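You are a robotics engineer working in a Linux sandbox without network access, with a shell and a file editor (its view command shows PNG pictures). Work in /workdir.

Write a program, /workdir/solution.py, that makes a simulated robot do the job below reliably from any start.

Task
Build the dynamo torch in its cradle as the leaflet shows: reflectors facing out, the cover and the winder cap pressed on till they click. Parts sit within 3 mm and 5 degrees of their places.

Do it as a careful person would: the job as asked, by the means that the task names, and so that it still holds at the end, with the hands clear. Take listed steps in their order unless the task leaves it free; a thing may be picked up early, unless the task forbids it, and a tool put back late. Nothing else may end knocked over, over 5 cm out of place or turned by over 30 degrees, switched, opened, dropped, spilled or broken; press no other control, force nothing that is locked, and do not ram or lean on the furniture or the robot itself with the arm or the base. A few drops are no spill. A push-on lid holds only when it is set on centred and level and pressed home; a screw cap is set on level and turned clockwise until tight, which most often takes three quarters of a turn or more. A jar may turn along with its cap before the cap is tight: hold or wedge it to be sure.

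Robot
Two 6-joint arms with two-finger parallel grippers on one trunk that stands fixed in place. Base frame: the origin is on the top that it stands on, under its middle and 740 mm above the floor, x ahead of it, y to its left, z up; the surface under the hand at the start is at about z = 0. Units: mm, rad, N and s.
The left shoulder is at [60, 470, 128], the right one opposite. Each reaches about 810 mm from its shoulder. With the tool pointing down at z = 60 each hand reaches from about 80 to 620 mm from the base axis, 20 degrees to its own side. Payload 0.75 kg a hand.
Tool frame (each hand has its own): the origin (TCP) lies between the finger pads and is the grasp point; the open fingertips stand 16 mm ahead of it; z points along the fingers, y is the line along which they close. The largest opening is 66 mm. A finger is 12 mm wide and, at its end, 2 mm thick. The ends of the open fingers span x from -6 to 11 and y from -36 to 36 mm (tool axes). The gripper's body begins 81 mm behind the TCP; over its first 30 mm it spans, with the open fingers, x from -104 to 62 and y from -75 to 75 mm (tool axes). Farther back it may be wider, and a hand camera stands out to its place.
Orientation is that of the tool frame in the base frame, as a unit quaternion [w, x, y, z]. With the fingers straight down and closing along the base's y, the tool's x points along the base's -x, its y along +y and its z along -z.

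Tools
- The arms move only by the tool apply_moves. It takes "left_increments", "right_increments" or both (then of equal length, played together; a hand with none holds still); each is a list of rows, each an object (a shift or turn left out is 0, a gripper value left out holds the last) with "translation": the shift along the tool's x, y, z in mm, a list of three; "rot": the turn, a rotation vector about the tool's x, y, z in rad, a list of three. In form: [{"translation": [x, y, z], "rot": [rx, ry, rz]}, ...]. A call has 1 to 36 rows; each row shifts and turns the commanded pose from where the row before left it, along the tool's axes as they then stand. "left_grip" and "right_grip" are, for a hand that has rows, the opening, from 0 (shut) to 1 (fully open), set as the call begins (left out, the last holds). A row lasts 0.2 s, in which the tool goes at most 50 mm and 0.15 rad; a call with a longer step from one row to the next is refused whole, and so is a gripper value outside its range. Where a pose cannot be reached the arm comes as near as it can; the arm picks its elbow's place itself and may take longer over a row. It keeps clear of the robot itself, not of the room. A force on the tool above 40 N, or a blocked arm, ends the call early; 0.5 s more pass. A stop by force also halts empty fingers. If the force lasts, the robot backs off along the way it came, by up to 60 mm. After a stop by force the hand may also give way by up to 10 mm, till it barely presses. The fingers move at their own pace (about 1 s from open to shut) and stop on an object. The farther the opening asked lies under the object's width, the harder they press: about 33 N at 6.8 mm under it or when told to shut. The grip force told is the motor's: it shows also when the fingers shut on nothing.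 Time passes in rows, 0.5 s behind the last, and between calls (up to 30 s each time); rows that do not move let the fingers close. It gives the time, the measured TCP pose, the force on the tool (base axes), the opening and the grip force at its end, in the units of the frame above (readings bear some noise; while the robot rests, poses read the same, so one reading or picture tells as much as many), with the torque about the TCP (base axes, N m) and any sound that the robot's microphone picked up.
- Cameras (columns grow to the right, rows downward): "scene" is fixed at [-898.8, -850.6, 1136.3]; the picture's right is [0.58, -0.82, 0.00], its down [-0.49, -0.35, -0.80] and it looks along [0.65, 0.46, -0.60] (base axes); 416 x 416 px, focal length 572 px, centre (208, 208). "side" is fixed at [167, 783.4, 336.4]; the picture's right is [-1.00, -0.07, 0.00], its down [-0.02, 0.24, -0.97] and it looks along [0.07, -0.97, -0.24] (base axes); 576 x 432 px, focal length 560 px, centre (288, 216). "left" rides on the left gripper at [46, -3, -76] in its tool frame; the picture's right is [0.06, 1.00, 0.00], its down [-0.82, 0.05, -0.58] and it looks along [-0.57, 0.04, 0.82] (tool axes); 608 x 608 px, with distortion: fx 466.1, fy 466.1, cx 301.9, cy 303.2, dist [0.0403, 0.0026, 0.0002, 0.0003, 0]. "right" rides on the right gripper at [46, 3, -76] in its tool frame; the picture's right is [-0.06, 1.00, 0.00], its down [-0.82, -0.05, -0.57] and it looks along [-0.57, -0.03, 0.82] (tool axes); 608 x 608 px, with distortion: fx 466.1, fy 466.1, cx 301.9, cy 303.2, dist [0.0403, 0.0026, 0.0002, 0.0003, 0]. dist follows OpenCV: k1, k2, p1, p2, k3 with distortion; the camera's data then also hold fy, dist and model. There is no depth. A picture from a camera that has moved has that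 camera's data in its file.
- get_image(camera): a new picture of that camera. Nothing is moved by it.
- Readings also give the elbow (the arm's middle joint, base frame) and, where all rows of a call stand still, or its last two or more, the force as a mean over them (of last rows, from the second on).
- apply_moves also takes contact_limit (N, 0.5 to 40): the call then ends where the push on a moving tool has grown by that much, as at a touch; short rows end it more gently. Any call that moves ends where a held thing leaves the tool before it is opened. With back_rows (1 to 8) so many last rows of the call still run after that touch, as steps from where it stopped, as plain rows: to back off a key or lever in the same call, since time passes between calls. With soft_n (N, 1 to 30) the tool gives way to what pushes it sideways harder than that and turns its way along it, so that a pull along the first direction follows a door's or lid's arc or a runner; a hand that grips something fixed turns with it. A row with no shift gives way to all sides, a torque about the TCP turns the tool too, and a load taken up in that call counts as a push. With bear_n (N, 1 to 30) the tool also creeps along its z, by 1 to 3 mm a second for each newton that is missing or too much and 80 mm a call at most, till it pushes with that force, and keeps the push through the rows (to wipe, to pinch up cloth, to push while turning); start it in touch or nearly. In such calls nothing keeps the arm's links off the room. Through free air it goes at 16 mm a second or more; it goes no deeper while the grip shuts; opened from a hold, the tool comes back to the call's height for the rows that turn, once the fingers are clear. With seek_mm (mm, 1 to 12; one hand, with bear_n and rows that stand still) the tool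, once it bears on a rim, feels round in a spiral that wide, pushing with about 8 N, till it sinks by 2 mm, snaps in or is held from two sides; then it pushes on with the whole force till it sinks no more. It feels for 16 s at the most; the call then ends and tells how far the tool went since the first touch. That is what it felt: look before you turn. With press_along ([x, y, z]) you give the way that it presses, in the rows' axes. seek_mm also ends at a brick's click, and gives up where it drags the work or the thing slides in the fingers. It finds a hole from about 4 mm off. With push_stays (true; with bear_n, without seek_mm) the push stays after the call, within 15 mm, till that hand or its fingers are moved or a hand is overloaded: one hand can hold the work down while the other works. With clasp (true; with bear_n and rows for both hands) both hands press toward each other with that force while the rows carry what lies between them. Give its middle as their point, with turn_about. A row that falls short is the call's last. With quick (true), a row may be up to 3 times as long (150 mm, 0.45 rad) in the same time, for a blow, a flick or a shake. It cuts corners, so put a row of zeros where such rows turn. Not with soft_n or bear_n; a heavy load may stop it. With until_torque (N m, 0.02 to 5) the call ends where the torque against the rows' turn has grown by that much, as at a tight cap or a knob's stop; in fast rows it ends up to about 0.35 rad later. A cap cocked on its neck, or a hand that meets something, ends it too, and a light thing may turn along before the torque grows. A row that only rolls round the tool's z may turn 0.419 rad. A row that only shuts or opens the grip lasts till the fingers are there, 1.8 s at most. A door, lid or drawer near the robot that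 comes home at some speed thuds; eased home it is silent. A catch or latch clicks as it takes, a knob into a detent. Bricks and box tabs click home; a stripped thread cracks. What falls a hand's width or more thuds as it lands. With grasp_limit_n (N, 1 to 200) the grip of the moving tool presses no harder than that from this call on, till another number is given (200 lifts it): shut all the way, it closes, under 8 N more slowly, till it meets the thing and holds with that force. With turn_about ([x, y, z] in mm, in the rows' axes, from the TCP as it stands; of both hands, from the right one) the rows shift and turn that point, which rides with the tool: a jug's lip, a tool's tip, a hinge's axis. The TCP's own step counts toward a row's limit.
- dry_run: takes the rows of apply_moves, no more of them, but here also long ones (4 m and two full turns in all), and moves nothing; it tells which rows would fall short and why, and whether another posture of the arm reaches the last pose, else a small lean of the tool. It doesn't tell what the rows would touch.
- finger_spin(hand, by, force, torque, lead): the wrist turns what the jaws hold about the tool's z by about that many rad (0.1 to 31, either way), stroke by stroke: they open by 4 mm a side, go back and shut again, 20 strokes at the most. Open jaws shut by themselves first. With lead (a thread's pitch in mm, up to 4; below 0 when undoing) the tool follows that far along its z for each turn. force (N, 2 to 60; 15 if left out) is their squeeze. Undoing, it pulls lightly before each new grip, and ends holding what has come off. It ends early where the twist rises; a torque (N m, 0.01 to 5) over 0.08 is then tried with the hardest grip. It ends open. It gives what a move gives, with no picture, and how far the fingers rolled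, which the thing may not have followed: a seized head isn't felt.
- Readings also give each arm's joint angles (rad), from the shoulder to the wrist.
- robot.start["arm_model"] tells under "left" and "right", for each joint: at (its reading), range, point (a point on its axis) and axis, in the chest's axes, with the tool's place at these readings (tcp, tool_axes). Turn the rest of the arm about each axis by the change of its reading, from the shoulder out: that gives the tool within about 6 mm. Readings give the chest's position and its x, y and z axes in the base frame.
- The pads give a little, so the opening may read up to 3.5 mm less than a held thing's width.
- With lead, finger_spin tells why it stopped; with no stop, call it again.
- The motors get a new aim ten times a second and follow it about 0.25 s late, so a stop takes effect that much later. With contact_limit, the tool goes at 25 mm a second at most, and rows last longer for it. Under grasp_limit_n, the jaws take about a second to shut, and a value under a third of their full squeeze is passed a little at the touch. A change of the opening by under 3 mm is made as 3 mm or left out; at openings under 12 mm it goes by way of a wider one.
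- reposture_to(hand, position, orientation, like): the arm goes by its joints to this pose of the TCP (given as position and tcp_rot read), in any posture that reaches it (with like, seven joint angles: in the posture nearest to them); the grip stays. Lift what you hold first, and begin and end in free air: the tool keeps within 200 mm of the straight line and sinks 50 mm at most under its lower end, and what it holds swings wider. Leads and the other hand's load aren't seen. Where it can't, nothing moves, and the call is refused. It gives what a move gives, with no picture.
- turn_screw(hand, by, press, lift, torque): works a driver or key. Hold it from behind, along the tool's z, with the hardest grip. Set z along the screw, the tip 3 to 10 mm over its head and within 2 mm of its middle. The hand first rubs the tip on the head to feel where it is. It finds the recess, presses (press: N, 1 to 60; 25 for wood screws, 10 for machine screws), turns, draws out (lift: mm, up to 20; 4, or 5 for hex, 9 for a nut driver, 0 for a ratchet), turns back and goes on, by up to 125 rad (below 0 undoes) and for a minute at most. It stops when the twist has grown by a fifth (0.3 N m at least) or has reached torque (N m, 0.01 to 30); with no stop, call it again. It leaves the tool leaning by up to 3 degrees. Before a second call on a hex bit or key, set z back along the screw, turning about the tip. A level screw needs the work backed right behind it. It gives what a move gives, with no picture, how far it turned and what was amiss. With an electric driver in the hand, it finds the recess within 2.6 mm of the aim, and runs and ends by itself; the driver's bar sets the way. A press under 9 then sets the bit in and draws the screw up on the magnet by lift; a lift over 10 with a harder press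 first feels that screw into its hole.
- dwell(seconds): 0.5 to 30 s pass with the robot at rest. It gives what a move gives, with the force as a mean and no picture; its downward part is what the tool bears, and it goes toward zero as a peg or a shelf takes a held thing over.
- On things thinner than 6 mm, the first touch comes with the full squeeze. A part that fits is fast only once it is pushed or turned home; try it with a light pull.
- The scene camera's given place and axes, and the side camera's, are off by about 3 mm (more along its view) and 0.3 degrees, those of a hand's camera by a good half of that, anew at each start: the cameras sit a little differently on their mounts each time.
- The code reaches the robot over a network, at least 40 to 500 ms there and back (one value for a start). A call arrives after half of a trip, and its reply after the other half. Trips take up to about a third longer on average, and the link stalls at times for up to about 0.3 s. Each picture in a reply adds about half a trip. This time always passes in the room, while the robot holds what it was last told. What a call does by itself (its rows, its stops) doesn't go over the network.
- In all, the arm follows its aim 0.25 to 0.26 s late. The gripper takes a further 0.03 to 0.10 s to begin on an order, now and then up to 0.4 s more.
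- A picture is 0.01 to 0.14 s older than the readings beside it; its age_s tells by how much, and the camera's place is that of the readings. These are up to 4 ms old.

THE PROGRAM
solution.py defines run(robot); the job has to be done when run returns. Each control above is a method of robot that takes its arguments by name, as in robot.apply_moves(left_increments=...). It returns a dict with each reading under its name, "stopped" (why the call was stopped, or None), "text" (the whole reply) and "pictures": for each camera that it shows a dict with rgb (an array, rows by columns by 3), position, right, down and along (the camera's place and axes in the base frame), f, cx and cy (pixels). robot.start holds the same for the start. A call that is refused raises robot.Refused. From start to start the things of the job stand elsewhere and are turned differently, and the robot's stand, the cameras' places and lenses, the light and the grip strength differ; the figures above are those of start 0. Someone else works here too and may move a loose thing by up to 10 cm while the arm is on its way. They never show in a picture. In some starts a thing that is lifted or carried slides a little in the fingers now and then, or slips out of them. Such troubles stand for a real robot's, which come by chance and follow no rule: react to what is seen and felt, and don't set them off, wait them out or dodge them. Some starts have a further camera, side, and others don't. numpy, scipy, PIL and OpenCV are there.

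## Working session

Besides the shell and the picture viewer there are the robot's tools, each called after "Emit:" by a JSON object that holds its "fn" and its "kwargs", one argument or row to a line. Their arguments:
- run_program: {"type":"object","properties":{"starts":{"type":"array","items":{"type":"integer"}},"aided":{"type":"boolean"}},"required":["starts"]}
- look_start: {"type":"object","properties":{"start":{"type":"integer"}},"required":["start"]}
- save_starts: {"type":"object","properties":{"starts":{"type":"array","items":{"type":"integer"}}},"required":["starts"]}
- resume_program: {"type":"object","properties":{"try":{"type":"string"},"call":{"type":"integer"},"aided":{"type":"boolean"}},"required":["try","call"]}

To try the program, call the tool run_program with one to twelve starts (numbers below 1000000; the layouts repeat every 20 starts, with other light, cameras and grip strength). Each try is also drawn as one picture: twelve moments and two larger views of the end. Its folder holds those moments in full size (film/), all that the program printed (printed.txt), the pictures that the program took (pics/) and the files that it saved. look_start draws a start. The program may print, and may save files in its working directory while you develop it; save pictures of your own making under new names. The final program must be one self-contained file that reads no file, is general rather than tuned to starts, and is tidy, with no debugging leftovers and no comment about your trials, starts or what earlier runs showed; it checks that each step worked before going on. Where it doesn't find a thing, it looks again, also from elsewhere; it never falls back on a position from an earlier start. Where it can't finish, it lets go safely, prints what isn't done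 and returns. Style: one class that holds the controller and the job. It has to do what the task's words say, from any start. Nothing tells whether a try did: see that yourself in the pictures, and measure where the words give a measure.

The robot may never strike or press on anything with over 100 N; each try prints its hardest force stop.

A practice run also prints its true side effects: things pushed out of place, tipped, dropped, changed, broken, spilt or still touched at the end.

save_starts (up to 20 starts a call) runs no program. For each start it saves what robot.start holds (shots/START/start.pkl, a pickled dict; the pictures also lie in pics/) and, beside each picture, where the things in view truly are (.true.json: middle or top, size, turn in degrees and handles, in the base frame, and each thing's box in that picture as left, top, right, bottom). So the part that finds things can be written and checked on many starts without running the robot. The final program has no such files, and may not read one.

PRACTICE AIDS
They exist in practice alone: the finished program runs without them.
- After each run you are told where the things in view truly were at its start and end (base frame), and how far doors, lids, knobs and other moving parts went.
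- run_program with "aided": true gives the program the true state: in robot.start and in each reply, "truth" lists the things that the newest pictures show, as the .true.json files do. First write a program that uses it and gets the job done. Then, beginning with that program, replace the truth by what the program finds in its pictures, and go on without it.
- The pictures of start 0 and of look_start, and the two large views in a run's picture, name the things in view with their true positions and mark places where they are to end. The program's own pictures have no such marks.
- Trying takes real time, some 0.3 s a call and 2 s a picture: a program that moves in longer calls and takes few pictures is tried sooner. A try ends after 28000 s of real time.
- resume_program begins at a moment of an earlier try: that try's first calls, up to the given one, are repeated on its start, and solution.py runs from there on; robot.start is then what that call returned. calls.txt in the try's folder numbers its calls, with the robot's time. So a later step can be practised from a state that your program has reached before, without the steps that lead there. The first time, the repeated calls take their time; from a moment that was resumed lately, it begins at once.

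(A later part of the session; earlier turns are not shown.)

```bash
cd /workdir && cat src/4_vision.py
```

```text
# ---------------------------------------------------------------- pictures

def project(view, points):
    """Pixels of points given in the camera's axes."""
    z = np.maximum(points[..., 2], 1.0)
    x, y = points[..., 0] / z, points[..., 1] / z
    k1, k2, p1, p2, k3 = view.dist
    r2 = np.minimum(x * x + y * y, 4.0)
    gain = 1 + r2 * (k1 + r2 * (k2 + r2 * k3))
    u = x * gain + 2 * p1 * x * y + p2 * (r2 + 2 * x * x)
    v = y * gain + p1 * (r2 + 2 * y * y) + 2 * p2 * x * y
    return np.stack([view.lens[0, 0] * u + view.lens[0, 2], view.lens[1, 1] * v + view.lens[1, 2]], -1)


def rays(view, pixels):
    flat = cv2.undistortPoints(np.asarray(pixels, float).reshape(-1, 1, 2), view.lens, view.dist).reshape(-1, 2)
    return unit(np.c_[flat, np.ones(len(flat))])


def sample(image, pixels):
    """The image's values at these pixels; zero outside it."""
    pixels = np.asarray(pixels, np.float32)
    return cv2.remap(image, pixels[..., 0], pixels[..., 1], cv2.INTER_LINEAR)


def make_view(picture, arm):
    lens = np.array([[picture['f'], 0, picture['cx']], [0, picture.get('fy', picture['f']), picture['cy']], [0, 0, 1.0]])
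    read = converge(arm, read_camera(picture) @ inv(arm.given_mount), arm.read)
    return SimpleNamespace(arm=arm, rgb=picture['rgb'], lens=lens, f=picture['f'], read=read, opening=arm.opening,
                           dist=np.array(picture.get('dist', np.zeros(5)), float))


def camera_of(view):
    return forward(view.arm, view.read + view.arm.offset)[0] @ view.arm.mount


def finger_outline(side, opening):
    """A finger's corners as its camera sees them (tool axes): back edge, tip, front edge."""
    return np.array([(x, side * (opening / 2 + thick), z) for x, thick, z in FINGER])


def unhidden(view):
    """1 where the fingers leave the picture free."""
    to_camera = inv(view.arm.mount)
    left, right = (project(view, apply(to_camera, finger_outline(side, view.opening))) for side in (-1, 1))
    free = np.ones(view.rgb.shape[:2], np.uint8)
    for outline, border in ((left, -2000), (right, 2600)):
        back, front = (outline[i] + 8 * (outline[i] - outline[j]) for i, j in ((0, 1), (-1, -2)))
        cv2.fillPoly(free, [np.round(np.r_[[back], outline, [front, (border, 2000)]]).astype(np.int32)], 0)
        cv2.fillPoly(free, [np.round([outline[1] + (0, 25), back, (border, 2000), (border, outline[1, 1] + 25)]).astype(np.int32)], 0)
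    return cv2.erode(free, np.ones((9, 9), np.uint8)).astype(np.float32)


def log_colours(rgb):
    """Red over green, blue over green and brightness, as logarithms."""
    logs = np.log(cv2.GaussianBlur(rgb.astype(np.float32), (0, 0), 0.9) + 6)
    return np.dstack([logs[..., 0] - logs[..., 1], logs[..., 2] - logs[..., 1], logs[..., 1]])


def table_tint(views):
    """The commonest tint in these pictures, which is the table's."""
    colours = np.concatenate([log_colours(view.rgb)[:300:4, ::4].reshape(-1, 3) for view in views])
    tints = colours[colours[:, 2] > np.log(60), :2]
    tint = np.median(tints, 0)
    for width in (0.1, 0.05, 0.03, 0.03):
        tint = tints[np.abs(tints - tint).max(1) < width].mean(0)
    return tint


def develop(view):
    """Adds the picture with the table made a plain grey, its colours, and the part that the fingers leave free."""
    colours, free = log_colours(view.rgb) - np.float32((*view.arm.tint, 0)), unhidden(view)
    table = (np.abs(colours[..., :2]).max(2) < 0.04) & (free > 0) & (colours[..., 2] > np.log(50))
    level = np.percentile(colours[..., 2][table], 60) if table.sum() > 3000 else np.log(130)
    colours[..., 2] -= level
    gains = GREY / np.exp(level + np.array([view.arm.tint[0], 0, view.arm.tint[1]]))
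    return SimpleNamespace(**vars(view), image=((view.rgb + 6.0) * gains).astype(np.float32), colours=colours, free=free)


def looks_like(colours, material):
    """From 0 to 1: how well each colour suits the material."""
    low, high = COLOUR_RANGE[material]
    beyond = np.maximum(np.maximum(low - colours, colours - high), 0) / COLOUR_SLACK[material]
    return np.exp(-0.5 * (beyond ** 2).sum(-1)).astype(np.float32)


# ---------------------------------------------------------------- finding a part by its colours

def match(view, part, guesses, reach):
    """Shifts the part's look in each pose (camera axes) up to reach mm over the picture and keeps the best one."""
    middle = np.mean([apply(T, part.middle) for T in guesses], 0)
    scale = view.f * np.linalg.norm(middle) / middle[2] ** 2
    cell = max(1.0, part.radius * scale / 26)
    centre = project(view, middle)
    spread = max(np.linalg.norm(apply(T, part.middle) - middle) for T in guesses)
    half, play = int((part.radius + spread) * scale / cell * 1.1) + 8, int(reach * scale / cell) + 1
    steps = np.arange(-half - play, half + play + 1) * cell
    pixels = centre + np.stack(np.meshgrid(steps, steps), -1)
    free = sample(view.free, pixels)
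    colours = sample(view.colours, pixels)
    suits = {m: looks_like(colours, m) for m in {solid.material for solid in part.solids} | {0}}
    plain = 1 - np.max([suits[m] for m in suits if m], axis=0) * (1 - suits[0])
    directions = rays(view, pixels[play:-play, play:-play])
    best = None
    for index, T in enumerate(guesses):
        _, material, _, which = cast([(part, T)], directions)
        material, inside = material.reshape(2 * half + 1, -1), which.reshape(2 * half + 1, -1) == 0
        if not inside.any():
            continue
        near, far = (cv2.dilate(inside.astype(np.float32), np.ones((n, n))) for n in (3, 13))
        ring = far - near
        masks = {m: (inside & (material == m)).astype(np.float32) for m in np.unique(material[inside])}
        total = sum(np.sqrt(mask.sum()) for mask in masks.values())
        layers = [(suits[m], mask / np.sqrt(mask.sum()) / total) for m, mask in masks.items()] + [(plain, ring / ring.sum() / 2)]
        score = sum(cv2.matchTemplate(np.float32((suit - 0.4) * free), np.float32(mask), cv2.TM_CCORR) for suit, mask in layers)
        row, column = np.unravel_index(score.argmax(), score.shape)
        if best is None or score[row, column] > best.score:
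            window = np.s_[row:row + 2 * half + 1, column:column + 2 * half + 1]
            seen = sum((mask * free[window]).sum() for _, mask in layers[:-1])
            a, b = rays(view, [centre, centre + cell * (np.array([column, row]) - play)])
            best = SimpleNamespace(
                score=score[row, column], index=index, pose=pose(R=rot(np.cross(a, b))) @ T, seen=seen,
                suits=sum((suit[window] * mask * free[window]).sum() for suit, mask in layers[:-1]) / max(seen, 1e-6),
                on_table=(suits[0][window] * ring * free[window]).sum() / max((ring * free[window]).sum(), 1e-6))
    return best


# ---------------------------------------------------------------- measuring a part by its edges

def visible_edges(view, part, T, others=()):
    """The edge points that should show, with the change of colour to be expected across each."""
    edges = part.edges
    eye = unit(edges[:, :3] - inv(T)[:3, 3])
    tangent, one, two, bevel = edges[:, 3:6], edges[:, 6:9], edges[:, 9:12], edges[:, 12:13]
    facing = [(eye * face).sum(1) < 0 for face in (one, two)]
    rim = facing[0] != facing[1]
    across = np.cross(eye, tangent)
    steep = np.linalg.norm(across, axis=1) > 0.3
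    across = unit(across) * np.where((across * (one + two)).sum(1) < 0, -1, 1)[:, None]
    points = edges[:, :3] + bevel * (np.where(rim[:, None], across, unit(one + two)) - one - two)
    pixels = project(view, apply(T, points))
    free = sample(view.free, pixels[:, None] + 4 * np.array([(1, 1), (-1, -1)])).min(1) > 0.99
    index = np.flatnonzero(free & steep & (rim | (facing[0] & (edges[:, 13] == 0))))
    at, normal = apply(T, edges[index, :3]), across[index] @ T[:3, :3].T
    probes = unit(np.concatenate([unit(at) + side / view.f * normal for side in (-0.03, -1.3, 1.3)]))
    depth, material, surface, _ = (x.reshape(3, len(index), *x.shape[1:]) for x in cast([(part, T), *others], probes))
    shade = np.where(np.isfinite(depth), 0.62 + 0.38 * np.clip(surface @ T[:3, 2], 0, 1), 1.0)
    gap = np.minimum(depth[2], 1e4) - np.minimum(depth[1], 1e4)
    shade[2] *= np.where((material[1] == material[2]) & (gap > 2.5), 0.8, 1.0)
    inner, outer = (RGB[material[i]] * shade[i, :, None] for i in (1, 2))
    keep = (depth[0] > np.linalg.norm(at, axis=1) - 0.3) & (np.linalg.norm(outer - inner, axis=1) > 10)
    keep &= depth[1] > np.linalg.norm(at, axis=1) - 8
    mean = unit(unit(inner) + unit(outer))
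    brighter = ((outer - inner) * mean).sum(1, keepdims=True)
    tint = outer - inner - brighter * mean
    tinted = np.linalg.norm(tint, axis=1) > 7
    shiny = SHINY[material[1]] | SHINY[material[2]]
    plain = np.abs(brighter[:, 0]) > 5 * np.linalg.norm(tint, axis=1)
    change = np.where(shiny[:, None], tint, np.where(plain[:, None], outer - inner, tint + 0.1 * brighter * mean))
    return SimpleNamespace(index=index[keep], points=points[index][keep], across=across[index][keep], change=unit(change)[keep],
                           tinted=tinted[keep], shiny=shiny[keep], toothed=edges[index[keep], 14] > 0)


def image_normals(view, T, points, across):
    at, normal = apply(T, points), across @ T[:3, :3].T
    pixels = project(view, at)
    along = unit(project(view, at + 0.1 * np.cross(normal, unit(at))) - pixels)
    out = np.c_[-along[:, 1], along[:, 0]]
    return pixels, out * np.sign(((project(view, at + 0.1 * normal) - pixels) * out).sum(1))[:, None]


def find_edges(image, pixels, normals, change, reach, shiny=False):
    """For each pixel, how far along its normal the colour changes in the way expected, and how strongly.

    Beside shiny metal a change of brightness counts either way."""
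    sigma = max(0.8, reach / 10)
    steps = np.arange(-reach - 3 * sigma - 1, reach + 3 * sigma + 1.01, 0.5)
    line = pixels[:, None] + steps[None, :, None] * normals[:, None]
    along = np.c_[-normals[:, 1], normals[:, 0]][:, None]
    profile = np.mean([sample(image, line + shift * along) for shift in (-1.5, 0, 1.5)], axis=0)
    rise = gaussian_filter1d(profile, 2 * sigma, axis=1, order=1) * 5 * sigma
    slope = np.einsum('nsc,nc->ns', rise, change) + np.reshape(shiny, (-1, 1)) * np.abs(rise.mean(2)) * 0.6
    a, b, c = slope[:, :-2], slope[:, 1:-1], slope[:, 2:]
    steps = steps[1:-1]
    peaks = np.where((b >= a) & (b > c) & (b > 3.5) & (np.abs(steps) <= reach), b, 0)
    at = np.arange(len(pixels)), (peaks * np.exp(-0.5 * (steps / reach) ** 2)).argmax(1)
    return steps[at[1]] + 0.25 * (a[at] - c[at]) / np.minimum(a[at] - 2 * b[at] + c[at], -1e-3) * (peaks[at] > 0), peaks[at]


def edge_jacobian(view, T, points, normals):
    """How far each point moves along its normal in the picture, for a twist of the body about its origin."""
    at = apply(T, points)
    pixels = project(view, at)
    shift = np.stack([((project(view, at + 0.01 * T[:3, k]) - pixels) * normals).sum(1) * 100 for k in range(3)], 1)
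    return np.c_[shift, np.cross(points, shift)]


def meet_edges(view, T, edges, reach):
    """Looks for these edges in the picture; a gear's teeth are blurred into one rim for it."""
    pixels, normals = image_normals(view, T, edges.points, edges.across)
    offset, strength = find_edges(view.image, pixels, normals, edges.change, reach, edges.shiny)
    if edges.toothed.any():
        blurred = cv2.GaussianBlur(view.image, (0, 0), 0.6 * view.f / T[2, 3])
        rim = find_edges(blurred, pixels, normals, edges.change, reach, edges.shiny)
        offset, strength = np.where(edges.toothed, rim, (offset, strength))
    return pixels + offset[:, None] * normals, normals, strength


def refine(view, part, T, doubt, others=(), reaches=(7, 4, 2.5)):
    """Fits the pose T (camera axes) to the picture's edges. doubt: how far T may be off, in mm and rad.

    Where the rim of a gear shows depends on what lies behind its teeth, so its swell is fitted too."""
    prior, swell = T, 0.0
    stiffness = np.diag(1 / np.r_[doubt, 2.0] ** 2)
    for reach in reaches:
        edges = visible_edges(view, part, T, others)
        if len(edges.points) < 12:
            return NO_FIT
        found, normals, strength = meet_edges(view, T, edges, reach)
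        trust = np.minimum(1, strength / 12) * np.where(edges.tinted, 1.0, 0.5)
        J = np.c_[edge_jacobian(view, T, edges.points, normals), edges.toothed]
        for step in range(6):
            error = ((found - project(view, apply(T, edges.points))) * normals).sum(1) - swell * edges.toothed
            scale = max(0.7, reach * 0.55 ** (step + 1))
            weight = trust / (1 + (error / scale) ** 2) ** 2 / max(scale, 1.0) ** 2
            information = J.T @ (J * weight[:, None])
            pull = J.T @ (weight * error) + stiffness @ np.r_[untwist(inv(T) @ prior), -swell]
            change = np.linalg.solve(information + stiffness, pull)
            T, swell = T @ twist(change[:6]), swell + change[6]
    error = ((found - project(view, apply(T, edges.points))) * normals).sum(1) - swell * edges.toothed
    good = (strength > 0) & (np.abs(error) < 1.2)
    return SimpleNamespace(pose=T, fit=good.mean(), count=good.sum(), information=information[:6, :6], edges=edges, good=good)


def spun(part, T, yaw):
    """The pose T turned about the part's own middle."""
    return T @ pose(part.middle) @ upright(0, 0, 0, yaw) @ pose(-part.middle)


def match_standing(view, part, expected, reach, yaws):
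    """Matches the part standing near the pose expected (base frame), turned by any of these yaws."""
    camera = camera_of(view)
    if apply(inv(camera) @ expected, part.middle)[2] < part.radius * 0.6 + 30:
        return None
    found = match(view, part, [inv(camera) @ spun(part, expected, yaw) for yaw in yaws], reach)
    if found is not None:
        turned = spun(part, expected, yaws[found.index])
        ray, middle = camera[:3, :3] @ apply(found.pose, part.middle), apply(turned, part.middle)
        found.place = pose(camera[:3, 3] + ray * (middle[2] - camera[2, 3]) / min(ray[2], -1.0) - middle) @ turned
    return found


def measure_mount(views):
    """Where the camera sits on its hand, from the outline of the fingers in its pictures."""
    mount = views[0].arm.mount
    share = np.linspace(0.1, 0.9, 12)[:, None]
    for reach in (20, 10, 5, 3):
        rows, offsets = [], []
        for view in views:
            for side in (-1, 1):
                outline = finger_outline(side, view.opening)
                points = np.concatenate([outline[i] + share * (outline[i + 1] - outline[i]) for i in (0, 1, 3)])
                along = np.repeat(np.diff(outline, axis=0)[[0, 1, 3]], len(share), 0)
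                pixels, normals = image_normals(view, inv(mount), points, side * unit(np.cross(along, points - mount[:3, 3])))
                offset, strength = find_edges(view.image, pixels, normals, np.full(points.shape, 3 ** -0.5), reach)
                good = (strength > 25) & np.all((pixels > 25) & (pixels < len(view.image) - 25), axis=1)
                rows.append(edge_jacobian(view, inv(mount), points, normals)[good, :3])
                offsets.append(offset[good])
        J, offsets = np.concatenate(rows), np.concatenate(offsets)
        shift = least_squares(lambda x: np.r_[J @ x - offsets, x / 2], np.zeros(3), loss='cauchy', f_scale=reach / 5).x
        mount = pose(-shift) @ mount
    return mount


# ---------------------------------------------------------------- searching the table

def on_table(view, pixels, height):
    """Where the rays of these pixels meet the level height over the table; far off if they never do."""
    camera = camera_of(view)
    directions = rays(view, pixels) @ camera[:3, :3].T
    return camera[:3, 3] + directions * ((height - camera[2, 3]) / np.minimum(directions[:, 2], -0.01))[:, None]


def in_work_area(points):
    return box_distance(points[..., :2], *WORK_AREA) < 0


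def patches(view, material, least, most, height):
    """The middles (base frame) of the material's patches in the work area, between these sizes in square mm."""
    mask = (looks_like(view.colours, material) * view.free > 0.5).astype(np.uint8)
    _, _, stats, pixels = cv2.connectedComponentsWithStats(cv2.morphologyEx(mask, cv2.MORPH_CLOSE, np.ones((3, 3))))
    points = on_table(view, pixels, height)
    areas = stats[:, cv2.CC_STAT_AREA] * (apply(inv(camera_of(view)), points)[:, 2] / view.f) ** 2
    keep = (areas > least) & (areas < most) & (stats[:, cv2.CC_STAT_AREA] > 4) & in_work_area(points)
    return points[1:][keep[1:]]


def sharpness(view, part, place):
    """How well the picture would show the part there: its size, times the share of it that is in view."""
    points = apply(inv(camera_of(view)) @ place, part.outline)
    return (sample(view.free, project(view, points)[None])[0] * (points[:, 2] > 30)).mean() ** 2 / np.linalg.norm(points.mean(0))


def find_leaflet(views):
    """The leaflet's pose that puts paper on its face and table around it, by ever finer random search; or None."""
    papers = [(looks_like(view.colours, MATERIAL['white']) - looks_like(view.colours, 0)) * view.free for view in views]
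    slope = np.array([0, np.cos(LEAFLET_SLOPE), np.sin(LEAFLET_SLOPE)])
    random = np.random.default_rng(0)
    guesses = random.uniform((150, -500, -np.pi), (750, 500, 0), (12000, 3))
    for margin in (40, 25, 15, 8, 5, 3):
        xs, rises = np.linspace(-1, 1, 9) * (LEAFLET_HALF - margin), np.array([0, 25, 50, 90]) + margin
        face = [(x, 0, 0) + margin * slope for x in xs] + [(x, 0, 0) + rise * slope for x in xs[::4] for rise in rises]
        around = [(x, -margin, 0) for x in xs] + [(s * (LEAFLET_HALF + margin), 0, 0) + rise * slope for s in (-1, 1) for rise in rises]
        x, y, z = np.array(face + around).T
        c, s = np.cos(guesses[:, 2:]), np.sin(guesses[:, 2:])
        points = np.stack([guesses[:, :1] + c * x - s * y, guesses[:, 1:2] + s * x + c * y, z + 0 * c], -1)
        total, count = 0, 0.5
        for view, paper in zip(views, papers):
            pixels = project(view, apply(inv(camera_of(view)), points))
            total, count = total + sample(cv2.GaussianBlur(paper, (0, 0), margin / 2), pixels), count + sample(view.free, pixels)
        scores = (total / count * np.r_[np.ones(len(face)), -np.ones(len(around))]).mean(1)
        best = guesses[np.argsort(-scores)[:15]]
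        guesses = np.repeat(best, 60, 0) + random.normal(size=(900, 3)) * margin * (0.4, 0.4, 0.0025)
    return upright(*best[:, :2].mean(0), 0, best[:, 2].mean()) if scores.max() > 0.3 else None


def find_clutter(views):
    """Points of the table that wide, strongly coloured things such as bins stand on or hide."""
    steps = np.arange(-900, 900, 10.0)
    grid = np.stack(np.meshgrid(steps, steps, [0.0]), -1)[:, :, 0]
    tinted, bare = False, False
    for view in views:
        points = apply(inv(camera_of(view)), grid)
        pixels = project(view, points)
        seen, colours = (sample(view.free, pixels) > 0.99) & (points[..., 2] > 30), sample(view.colours, pixels)
        tinted = tinted | (seen & (np.abs(colours[..., :2]).max(2) > 0.3))
        bare = bare | (seen & (looks_like(colours, 0) > 0.3))
    return grid[cv2.morphologyEx(np.uint8(tinted & ~bare), cv2.MORPH_OPEN, np.ones((7, 7))) > 0]


def square_turn(view, T):
    """By how much the drive gear (camera axes) must be turned for its square's bright top to lie as in the picture."""
    grey = cv2.GaussianBlur(np.log(view.image.mean(2)), (0, 0), 0.7)
    shifts = np.stack(np.meshgrid(*[np.arange(-4, 4.1)] * 2), -1).reshape(-1, 1, 2)
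    eye = unit(inv(T)[:3, 3] * (1, 1, 0))
    normals = np.arange(-180, 180, 2) * DEG
    rises = []
    for normal in normals:
        side = T @ upright(0, 0, 23.5, normal)
        inner, outer = (sample(grey, project(view, apply(side, [(x, y, 0) for y in np.linspace(-3.2, 3.2, 12)])) + shifts)
                        for x in (3.6, 4.4))
        rises.append(np.tanh((inner - outer) / 0.15).mean(1) * max(0, eye @ (np.cos(normal), np.sin(normal), 0)) ** 2)
    return wrap(normals[np.reshape(rises, (4, 45, -1)).sum(0).max(1).argmax()], 90 * DEG)
```

```bash
cd /workdir && cat src/6_seeing.py src/spy.py src/rec.py; cat dev/load.py dev/q1.py dev/c1.py; ls runs | tail -30
```

```text
    # ------------------------------------------------------------ looking

    def picture(self, arm):
        return make_view(self.robot.get_image(camera=arm.hand)['pictures'][arm.hand], arm)

    def look(self, arm):
        return develop(self.picture(arm))

    def pan(self, arm, x, y):
        """Pictures all round, taken by rolling the wrist high over this point on the arm's own side."""
        q = posture(arm, pose((x, y * np.sign(arm.points[1][1]), 240), DOWN))
        rolls = np.arange(-3, 4) * 2 * np.pi / 7
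        postures = np.array([np.r_[q[:5], roll] for roll in (rolls if arm.read[5] < 0 else -rolls)])
        pictures = []
        for q in postures[self.clearance(arm, postures, FULL_OPENING, ['other arm']) > 20]:
            self.travel(arm, forward(arm, q)[0], FULL_OPENING)
            pictures.append(self.picture(arm))
        return pictures

    def look_around(self, views, lookouts):
        """Yields these views, and then ever more of them from one lookout after the other."""
        yield views
        for lookout in lookouts:
            views = views + [develop(picture) for arm in self.arms for picture in self.pan(arm, *lookout)]
            yield views

    def views_of(self, arm, point, distances, leans, margin):
        """The postures, with their tool poses, from which the arm's camera sees point well above the fingers."""
        ray = arm.mount[:3, :3] @ unit(np.array([0, -0.22, 1.0]))
        turns = [rot((0, 0, yaw)) @ rot((0, lean, 0)) @ DOWN for lean in leans for yaw in np.arange(12) * 30 * DEG]
        poses = [pose(point - R @ (arm.mount[:3, 3] + distance * ray), R) for distance in distances for R in turns]
        options = [(q, T) for q, T in ((posture(arm, T), T) for T in poses) if q is not None]
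        if not options:
            return []
        gaps = self.clearance(arm, np.array([q for q, _ in options]), FULL_OPENING, ['other arm'])
        return [option for option, gap in zip(options, gaps) if gap > margin]

    def look_at(self, arm, point, distance, like):
        """A picture of point from about this far, in a posture like the one given; the other arm's if need be."""
        for arm in (arm, self.other(arm)):
            options = self.views_of(arm, point, (distance, distance + 40), (-0.25, 0, 0.25), 20)
            if options:
                self.travel(arm, min(options, key=lambda option: np.abs(option[0] - like).sum())[1], FULL_OPENING)
                return self.look(arm)
        raise Trouble('no camera gets a view of [%d, %d]' % tuple(point[:2]))

    def bodies(self, view, but):
        """The other known things in the camera's axes, which may hide the one looked for or lie behind it."""
        to_camera = inv(camera_of(view))
        bodies = [(part, to_camera @ T) for part, T in self.places.items()]
        if view.arm.load is not None:
            bodies.append((view.arm.load.part, inv(view.arm.mount) @ view.arm.load.pose))
        return [(part, T) for part, T in bodies if part is not but]

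    # ------------------------------------------------------------ calibrating

    def calibrate(self):
        """Fits the joints' offsets, the cameras' lean and the shell's place to all sightings of the shell."""
        def unpack(x):
            for arm, own in zip(self.arms, x[3:].reshape(2, 9)):
                arm.offset = own[:6] * 0.04
                arm.mount = TIPS @ pose(R=rot(own[6:] * 0.003)) @ inv(TIPS) @ arm.finger_mount
            self.places[SHELL] = upright(x[0], x[1], 0, x[2] / 100)

        def errors(x):
            unpack(x)
            out = [x[3:]]
            for arm in self.arms:
                if arm.sightings:
                    reads, poses, weights = (np.array(column) for column in zip(*arm.sightings))
                    cameras = forward(arm, reads + arm.offset)[0] @ arm.mount
                    gaps = np.linalg.inv(cameras @ poses) @ self.places[SHELL]
                    out.append(np.einsum('nij,nj->ni', weights, np.c_[gaps[:, :3, 3], rotvec(gaps[:, :3, :3])]).ravel())
            return np.concatenate(out)

        shell = self.places[SHELL]
        start = np.r_[shell[:2, 3], yaw_of(shell) * 100, np.ravel([np.r_[arm.offset / 0.04, 0, 0, 0] for arm in self.arms])]
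        unpack(least_squares(errors, start, loss='soft_l1', f_scale=2.0).x)

    def sight_shell(self, view, place):
        """Measures the shell, which is near this place, without trusting the camera's own."""
        expected = inv(camera_of(view)) @ place
        reach, scales = (45, (0.9, 0.95, 1, 1.05, 1.1)) if len(view.arm.sightings) < 3 else (15, (0.97, 1, 1.03))
        rough = match(view, SHELL, [pose(expected[:3, 3] * (k - 1)) @ spun(SHELL, expected, yaw)
                                    for k in scales for yaw in np.array([-2, -1, 0, 1, 2]) * min(0.06, reach / 400)], reach)
        if rough is None:
            return NO_FIT
        fits = [refine(view, SHELL, rough.pose, (10, 10, 10, 0.08, 0.08, 0.08), (), reaches)
                for reaches in ((14, 9, 6, 4, 2.5), (7, 5, 4, 2.5))]
        return max(fits, key=lambda fit: fit.fit)

    def note_shell(self, view, fit):
        if fit.fit > 0.6 and fit.count > 500:
            spread = 4 * np.linalg.inv(fit.information + 1e-6 * np.eye(6)) + np.diag(np.square([0.25] * 3 + [0.002] * 3))
            view.arm.sightings.append((view.read, fit.pose, np.linalg.cholesky(np.linalg.inv(spread)).T))
            self.calibrate()

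    def learn_arm(self, arm):
        """Looks at the shell from postures that differ as much as they can, to calibrate the arm."""
        views, wanted = [], len(arm.sightings) + 5
        while len(arm.sightings) < wanted and len(views) < 8:
            distances = (170, 210, 260) if views else (230, 270)
            options = self.views_of(arm, self.places[SHELL][:3, 3] + (0, 0, 15), distances, (-0.3, 0, 0.25), 35)
            if not options:
                break
            _, T = max(options, key=lambda o: min((np.abs((o[0] - view.read) * (2, 2, 2, 1, 1, 0.6)).sum() for view in views),
                                                  default=-np.abs(o[0] - arm.read).sum()))
            self.travel(arm, T, FULL_OPENING)
            views.append(self.look(arm))
            self.note_shell(views[-1], self.sight_shell(views[-1], self.places[SHELL]))
        if len(arm.sightings) < 3:
            raise Trouble('the %s arm could not be calibrated on the shell' % arm.hand)
        return views

    # ------------------------------------------------------------ finding things

    def search(self, views, part):
        """Where the part most likely stands, going by these pictures; None if nothing looks like it."""
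        area = np.prod((part.high - part.low)[:2])
        least = 1500 if part is SHELL else min(area / 40, 400)
        seeds = np.concatenate([patches(view, part.key, least, 3 * area, part.middle[2]) for view in views] + [np.zeros((0, 3))])
        seeds = seeds[self.table_room(seeds, part) > 3]
        yaws = np.arange(0, part.period or 0.1, 15 * DEG)
        best, best_merit = None, 0.25
        for _ in range(15):
            if not len(seeds):
                break
            close = np.linalg.norm(seeds[:, None] - seeds, axis=2) < 12 + part.radius / 2
            group = close[close.sum(1).argmax()]
            place, seeds = pose(seeds[group].mean(0) - part.middle), seeds[~group]
            sharp = np.array([sharpness(view, part, place) for view in views])
            for index in np.argsort(-sharp)[:3]:
                found = match_standing(views[index], part, place, 15 + part.radius / 2, yaws)
                if found is not None and found.seen > 0.5 and sharp[index] > 0.4 * sharp.max():
                    merit = found.score * (0.2 + 0.8 * found.on_table)
                    if merit > best_merit and self.table_room(apply(found.place, [part.middle]), part)[0] > 3:
                        best, best_merit = found.place, merit
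        return best

    def find(self, part, views, lookouts):
        """Puts the part on the map, looking from further places if these views do not show it. Returns all views."""
        for views in self.look_around(views, lookouts):
            place = self.search(views, part)
            if place is not None:
                self.places[part] = place
                return views
        raise Trouble('the %s is nowhere to be seen' % part.name)

    def survey(self):
        """Calibrates cameras and arms, and maps all that stands on the table."""
        views = []
        for arm in self.arms:
            pictures = self.pan(arm, *LOOKOUTS[0])
            arm.tint = table_tint(pictures)
            arm.mount = arm.finger_mount = measure_mount([develop(picture) for picture in pictures[::2]])
            views += [develop(picture) for picture in pictures]
        views = self.find(SHELL, views, LOOKOUTS[1:])
        place = self.places[SHELL]
        clearest = sorted(views, key=lambda view: -sharpness(view, SHELL, place))[:4]
        either_way = [(T, [self.sight_shell(view, T) for view in clearest]) for T in (place, spun(SHELL, place, np.pi))]
        self.places[SHELL], fits = max(either_way, key=lambda way: sum(fit.count for fit in way[1]))
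        for view, fit in zip(clearest, fits):
            self.note_shell(view, fit)
        self.leaflet = find_leaflet(views)
        for arm in self.arms[::-1]:
            views += self.learn_arm(arm)
        self.leaflet = find_leaflet(views)
        clutter = find_clutter(views)
        self.clutter = cKDTree(clutter[self.room(clutter) > 40, :2])
        for part in sorted(PARTS, key=lambda part: -part.radius):
            views = self.find(part, views, LOOKOUTS[1:])

    def locate(self, view, part, reach, spread):
        """Measures the part, which stands within reach of its place on the map and is turned by spread at most."""
        spread = min(spread, part.period / 2) * (part is not DRIVE_GEAR)
        rough = match_standing(view, part, self.places[part], reach, np.linspace(-spread, spread, 2 * int(spread / 0.15) + 1))
        if rough is not None:
            rough = match_standing(view, part, rough.place, 4, (0, -0.1, -0.05, 0.05, 0.1) if spread else (0,))
        if rough is None or rough.suits < 0.35:
            return False
        camera = camera_of(view)
        doubt = (4, 4, 1.2, 0.012, 0.012, 0.1 if spread else 0.001)
        fit = refine(view, part, inv(camera) @ rough.place, doubt, self.bodies(view, part), (9, 6, 4, 2.5))
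        if fit.fit < 0.4:
            return False
        place = camera @ fit.pose
        self.places[part] = upright(*place[:3, 3], yaw_of(place) + (square_turn(view, fit.pose) if part is DRIVE_GEAR else 0))
        return True

    def inspect(self, part, arm, like):
        """Makes sure from close by where the part is and which way round, and searches for it if it has gone."""
        for attempt in range(3):
            middle = apply(self.places[part], part.middle)
            view = self.look_at(arm, middle, 170 + part.radius / 2, like)
            if self.locate(view, part, 25, np.pi):
                return
            views = [view] + [self.look_at(arm, middle, 330, like + (0, 0, 0, 0, 0, roll)) for roll in (-1.5, 1.5)]
            self.find(part, views if attempt == 0 else [], LOOKOUTS[attempt:])
        raise Trouble('the %s cannot be made out' % part.name)
TRUE = {'shell':'torch shell','cover':'torch cover','winder':'torch winder'}
def true_pose(rec, part):
    t = rec.truth[TRUE.get(part.name, part.name)]
    return upright(*t['centre'][:2], 0, t['yaw'] * DEG) @ pose((-part.middle[0] if part is WINDER else 0, 0, 0))
def six(T):
    u = untwist(T); return np.r_[u[:3], u[3:] / DEG]
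LOG = open('log.txt', 'w'); STATE = []
def spy(b, rec):
    import builtins
    def log(*a): print('%4d' % rec.n, *a, file=LOG, flush=True)
    def tr(p):
        t = rec.truth.get(TRUE.get(p.name, p.name)); return '' if t is None else 'T %s y%s t%s' % (t['centre'], t['yaw'], t.get('tilt'))
    def hook(n, after, before=None):
        f = getattr(b, n)
        def g(*a, **k):
            s = before(*a) if before else None
            r = f(*a, **k); after(r, s, *a); return r
        setattr(b, n, g)
    G = globals(); last = {}
    for n in ('refine', 'match_standing'):
        def w(f, n=n):
            def g(*a, **k): last[n] = f(*a, **k); return last[n]
            return g
        G[n] = w(G[n])
    hook('locate', lambda r, s, v, p, *a: log('locate', p.name, r, 'suits %.2f' % getattr(last.get('match_standing'), 'suits', 0), 'fit %.2f n %d' % (last['refine'].fit, last['refine'].count), six(inv(s) @ b.places[p])[[0, 1, 2, 5]], b.places[p][:3, 3], round(yaw_of(b.places[p]) / DEG), tr(p)), lambda v, p, *a: b.places[p])
    hook('measure_load', lambda r, s, arm, *a: log('   load fit %.2f n %d' % (r.fit, r.count), arm.load.pose[:3, 3], six(arm.load.pose @ pose(R=rot((0, np.pi, 0))))[3:], 'open', arm.opening))
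    hook('sight_seat', lambda r, s, arm, turn: log('   seat fit %.2f n %d' % (last['refine'].fit, last['refine'].count), six(inv(b.seat(arm.load.part, turn)) @ r)[[0, 1, 5]]))
    hook('lower', lambda r, s, arm, place, off: log('   lower', np.array(off), 'from', s, 'to', b.load_in(arm, place), 'click' * b.clicked), lambda arm, place, off: b.load_in(arm, place))
    hook('press_home', lambda r, s, arm: log('   press', r, (rec.n - s[1]), 'sank %.1f' % (s[0] - b.tool(arm)[2, 3]), 'F', b.reply[arm.hand + '_ft_force']), lambda arm: (b.tool(arm)[2, 3], rec.n))
    hook('plan', lambda r, s, p: log('== plan', p.name, r.arm.hand, 'gap %d' % r.gap, '' if r.onward is None else r.onward[:2, 3]))
    hook('find', lambda r, s, p, *a: log('find', p.name, len(r), b.places[p][:2, 3], round(yaw_of(b.places[p]) / DEG), tr(p)))
    hook('learn_arm', lambda r, s, arm: log('learn', arm.hand, len(arm.sightings), arm.offset / DEG))
    hook('is_seated', lambda r, s, p, v: log('   seated', p.name, 'fit %.2f n %d' % (r.fit, r.count), six(inv(b.places[p]) @ camera_of(v) @ r.pose) if r.fit else '', tr(p)))
    def snap(arm):
        r = pic(arm); STATE.append((rec.n, arm.hand, r.read, r.opening, arm.offset.copy(), arm.mount.copy(), arm.tint.copy(), {p.name: T.copy() for p, T in b.places.items()}, None if arm.load is None else (arm.load.part.name, arm.load.pose.copy()), dict(rec.truth))); return r
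    pic = b.picture; b.picture = snap
    def pr(*a, **k):
        builtins.print(*a, **k)
        if 'file' not in k: builtins.print('%4d !!' % rec.n, *a, file=LOG, flush=True)
    G['print'] = pr
    note = rec.note
    def note2(r):
        note(r)
        if r.get('heard'): log('      heard', r['heard'])
    rec.note = note2
def run(robot):
    rec = Rec(robot); b = TorchBuilder(rec); spy(b, rec)
    try: b.build()
    except Exception: traceback.print_exc(); traceback.print_exc(file=LOG)
    print('time', b.reply['time'], rec.n, 'fitted', len(b.fitted)); rec.save(STATE); LOG.close()

import pickle, time, traceback
np.set_printoptions(precision=2, suppress=True, linewidth=190)
class Rec:
    def __init__(s, robot):
        s.r = robot; s.start = robot.start; s.Refused = robot.Refused; s.calls = []; s.n = 0; s.truth = {}
        s.note(robot.start)
    def note(s, r):
        for t in r.get('truth', None) or []:
            s.truth[t['name']] = t
    def __getattr__(s, name):
        f = getattr(s.r, name)
        def call(**kw):
            s.n += 1
            try: r = f(**kw)
            except s.Refused as e:
                s.calls.append((name, kw, str(e))); print('   REFUSED', name, e); raise
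            s.note(r)
            k = dict(r); k['pictures'] = {c: {a: (cv2.imencode('.png', b)[1] if a == 'rgb' else b) for a, b in p.items()} for c, p in r.get('pictures', {}).items()}
            s.calls.append((name, kw, k))
            if r.get('stopped'): print('   STOPPED', s.n, name, r['stopped'])
            return r
        return call
    def save(s, extra=None): pickle.dump(dict(start=s.start, calls=s.calls, extra=extra), open('rec.pkl', 'wb'))
import pickle,numpy as np,cv2,sys
sys.path.insert(0,'/workdir/dev')
from mont import mont
np.set_printoptions(precision=2, suppress=True, linewidth=190)
def load(run): return pickle.load(open('/workdir/runs/'+run+'/rec.pkl','rb'))
def getpic(d,i):
    (c,p),=d['calls'][i][2]['pictures'].items();p=dict(p);p['rgb']=cv2.imdecode(p['rgb'],1);return p
def bgr(rgb,g=0.75): return np.ascontiguousarray((255*(rgb[:,:,::-1]/255.)**g).astype(np.uint8))
def crop(im,c,r,k):
    M=np.array([[k,0,k*(r-c[0])],[0,k,k*(r-c[1])]],float);return cv2.warpAffine(im,M,(int(2*r*k),)*2,flags=cv2.INTER_CUBIC)
from load import *
d=load(sys.argv[1]);ims=[]
for n in map(int,sys.argv[2:]):
    im=bgr(getpic(d,n-1)['rgb'],.8);cv2.putText(im,str(n),(5,600),0,.7,(0,255,255),2);ims.append(im)
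mont(ims,3,'/workdir/pics/t.png',0.85 if len(ims)>6 else 1)
from load import *
d=load(sys.argv[1]);a,b=int(sys.argv[2]),int(sys.argv[3])
for i in range(a-1,b):
    n,kw,r=d['calls'][i]
    if n=='get_image': print(i+1,n);continue
    if isinstance(r,str): print(i+1,n,r);continue
    h='left' if ('left_increments' in kw or kw.get('hand')=='left') else 'right'
    ex=[l for l in r['text'].split('\n') if not l.startswith(('left_','right_','time','chest'))]
    print(i+1,n[:5],h[0],len(kw.get(h+'_increments',[])),r[h+'_position'],r[h+'_ft_force'],r[h+'_opening'],np.delete(r[h+'_joint angles'],2),ex)
010_start24
010_start25
010_start28
010_start29
010_start30
010_start32
010_start33
010_start35
010_start36
010_start37
011_start1
011_start4
012_start100
012_start102
012_start103
012_start105
012_start106
012_start107
012_start108
012_start109
012_start110
013_start111
013_start112
013_start113
013_start114
013_start115
013_start116
013_start117
013_start118
013_start119
```

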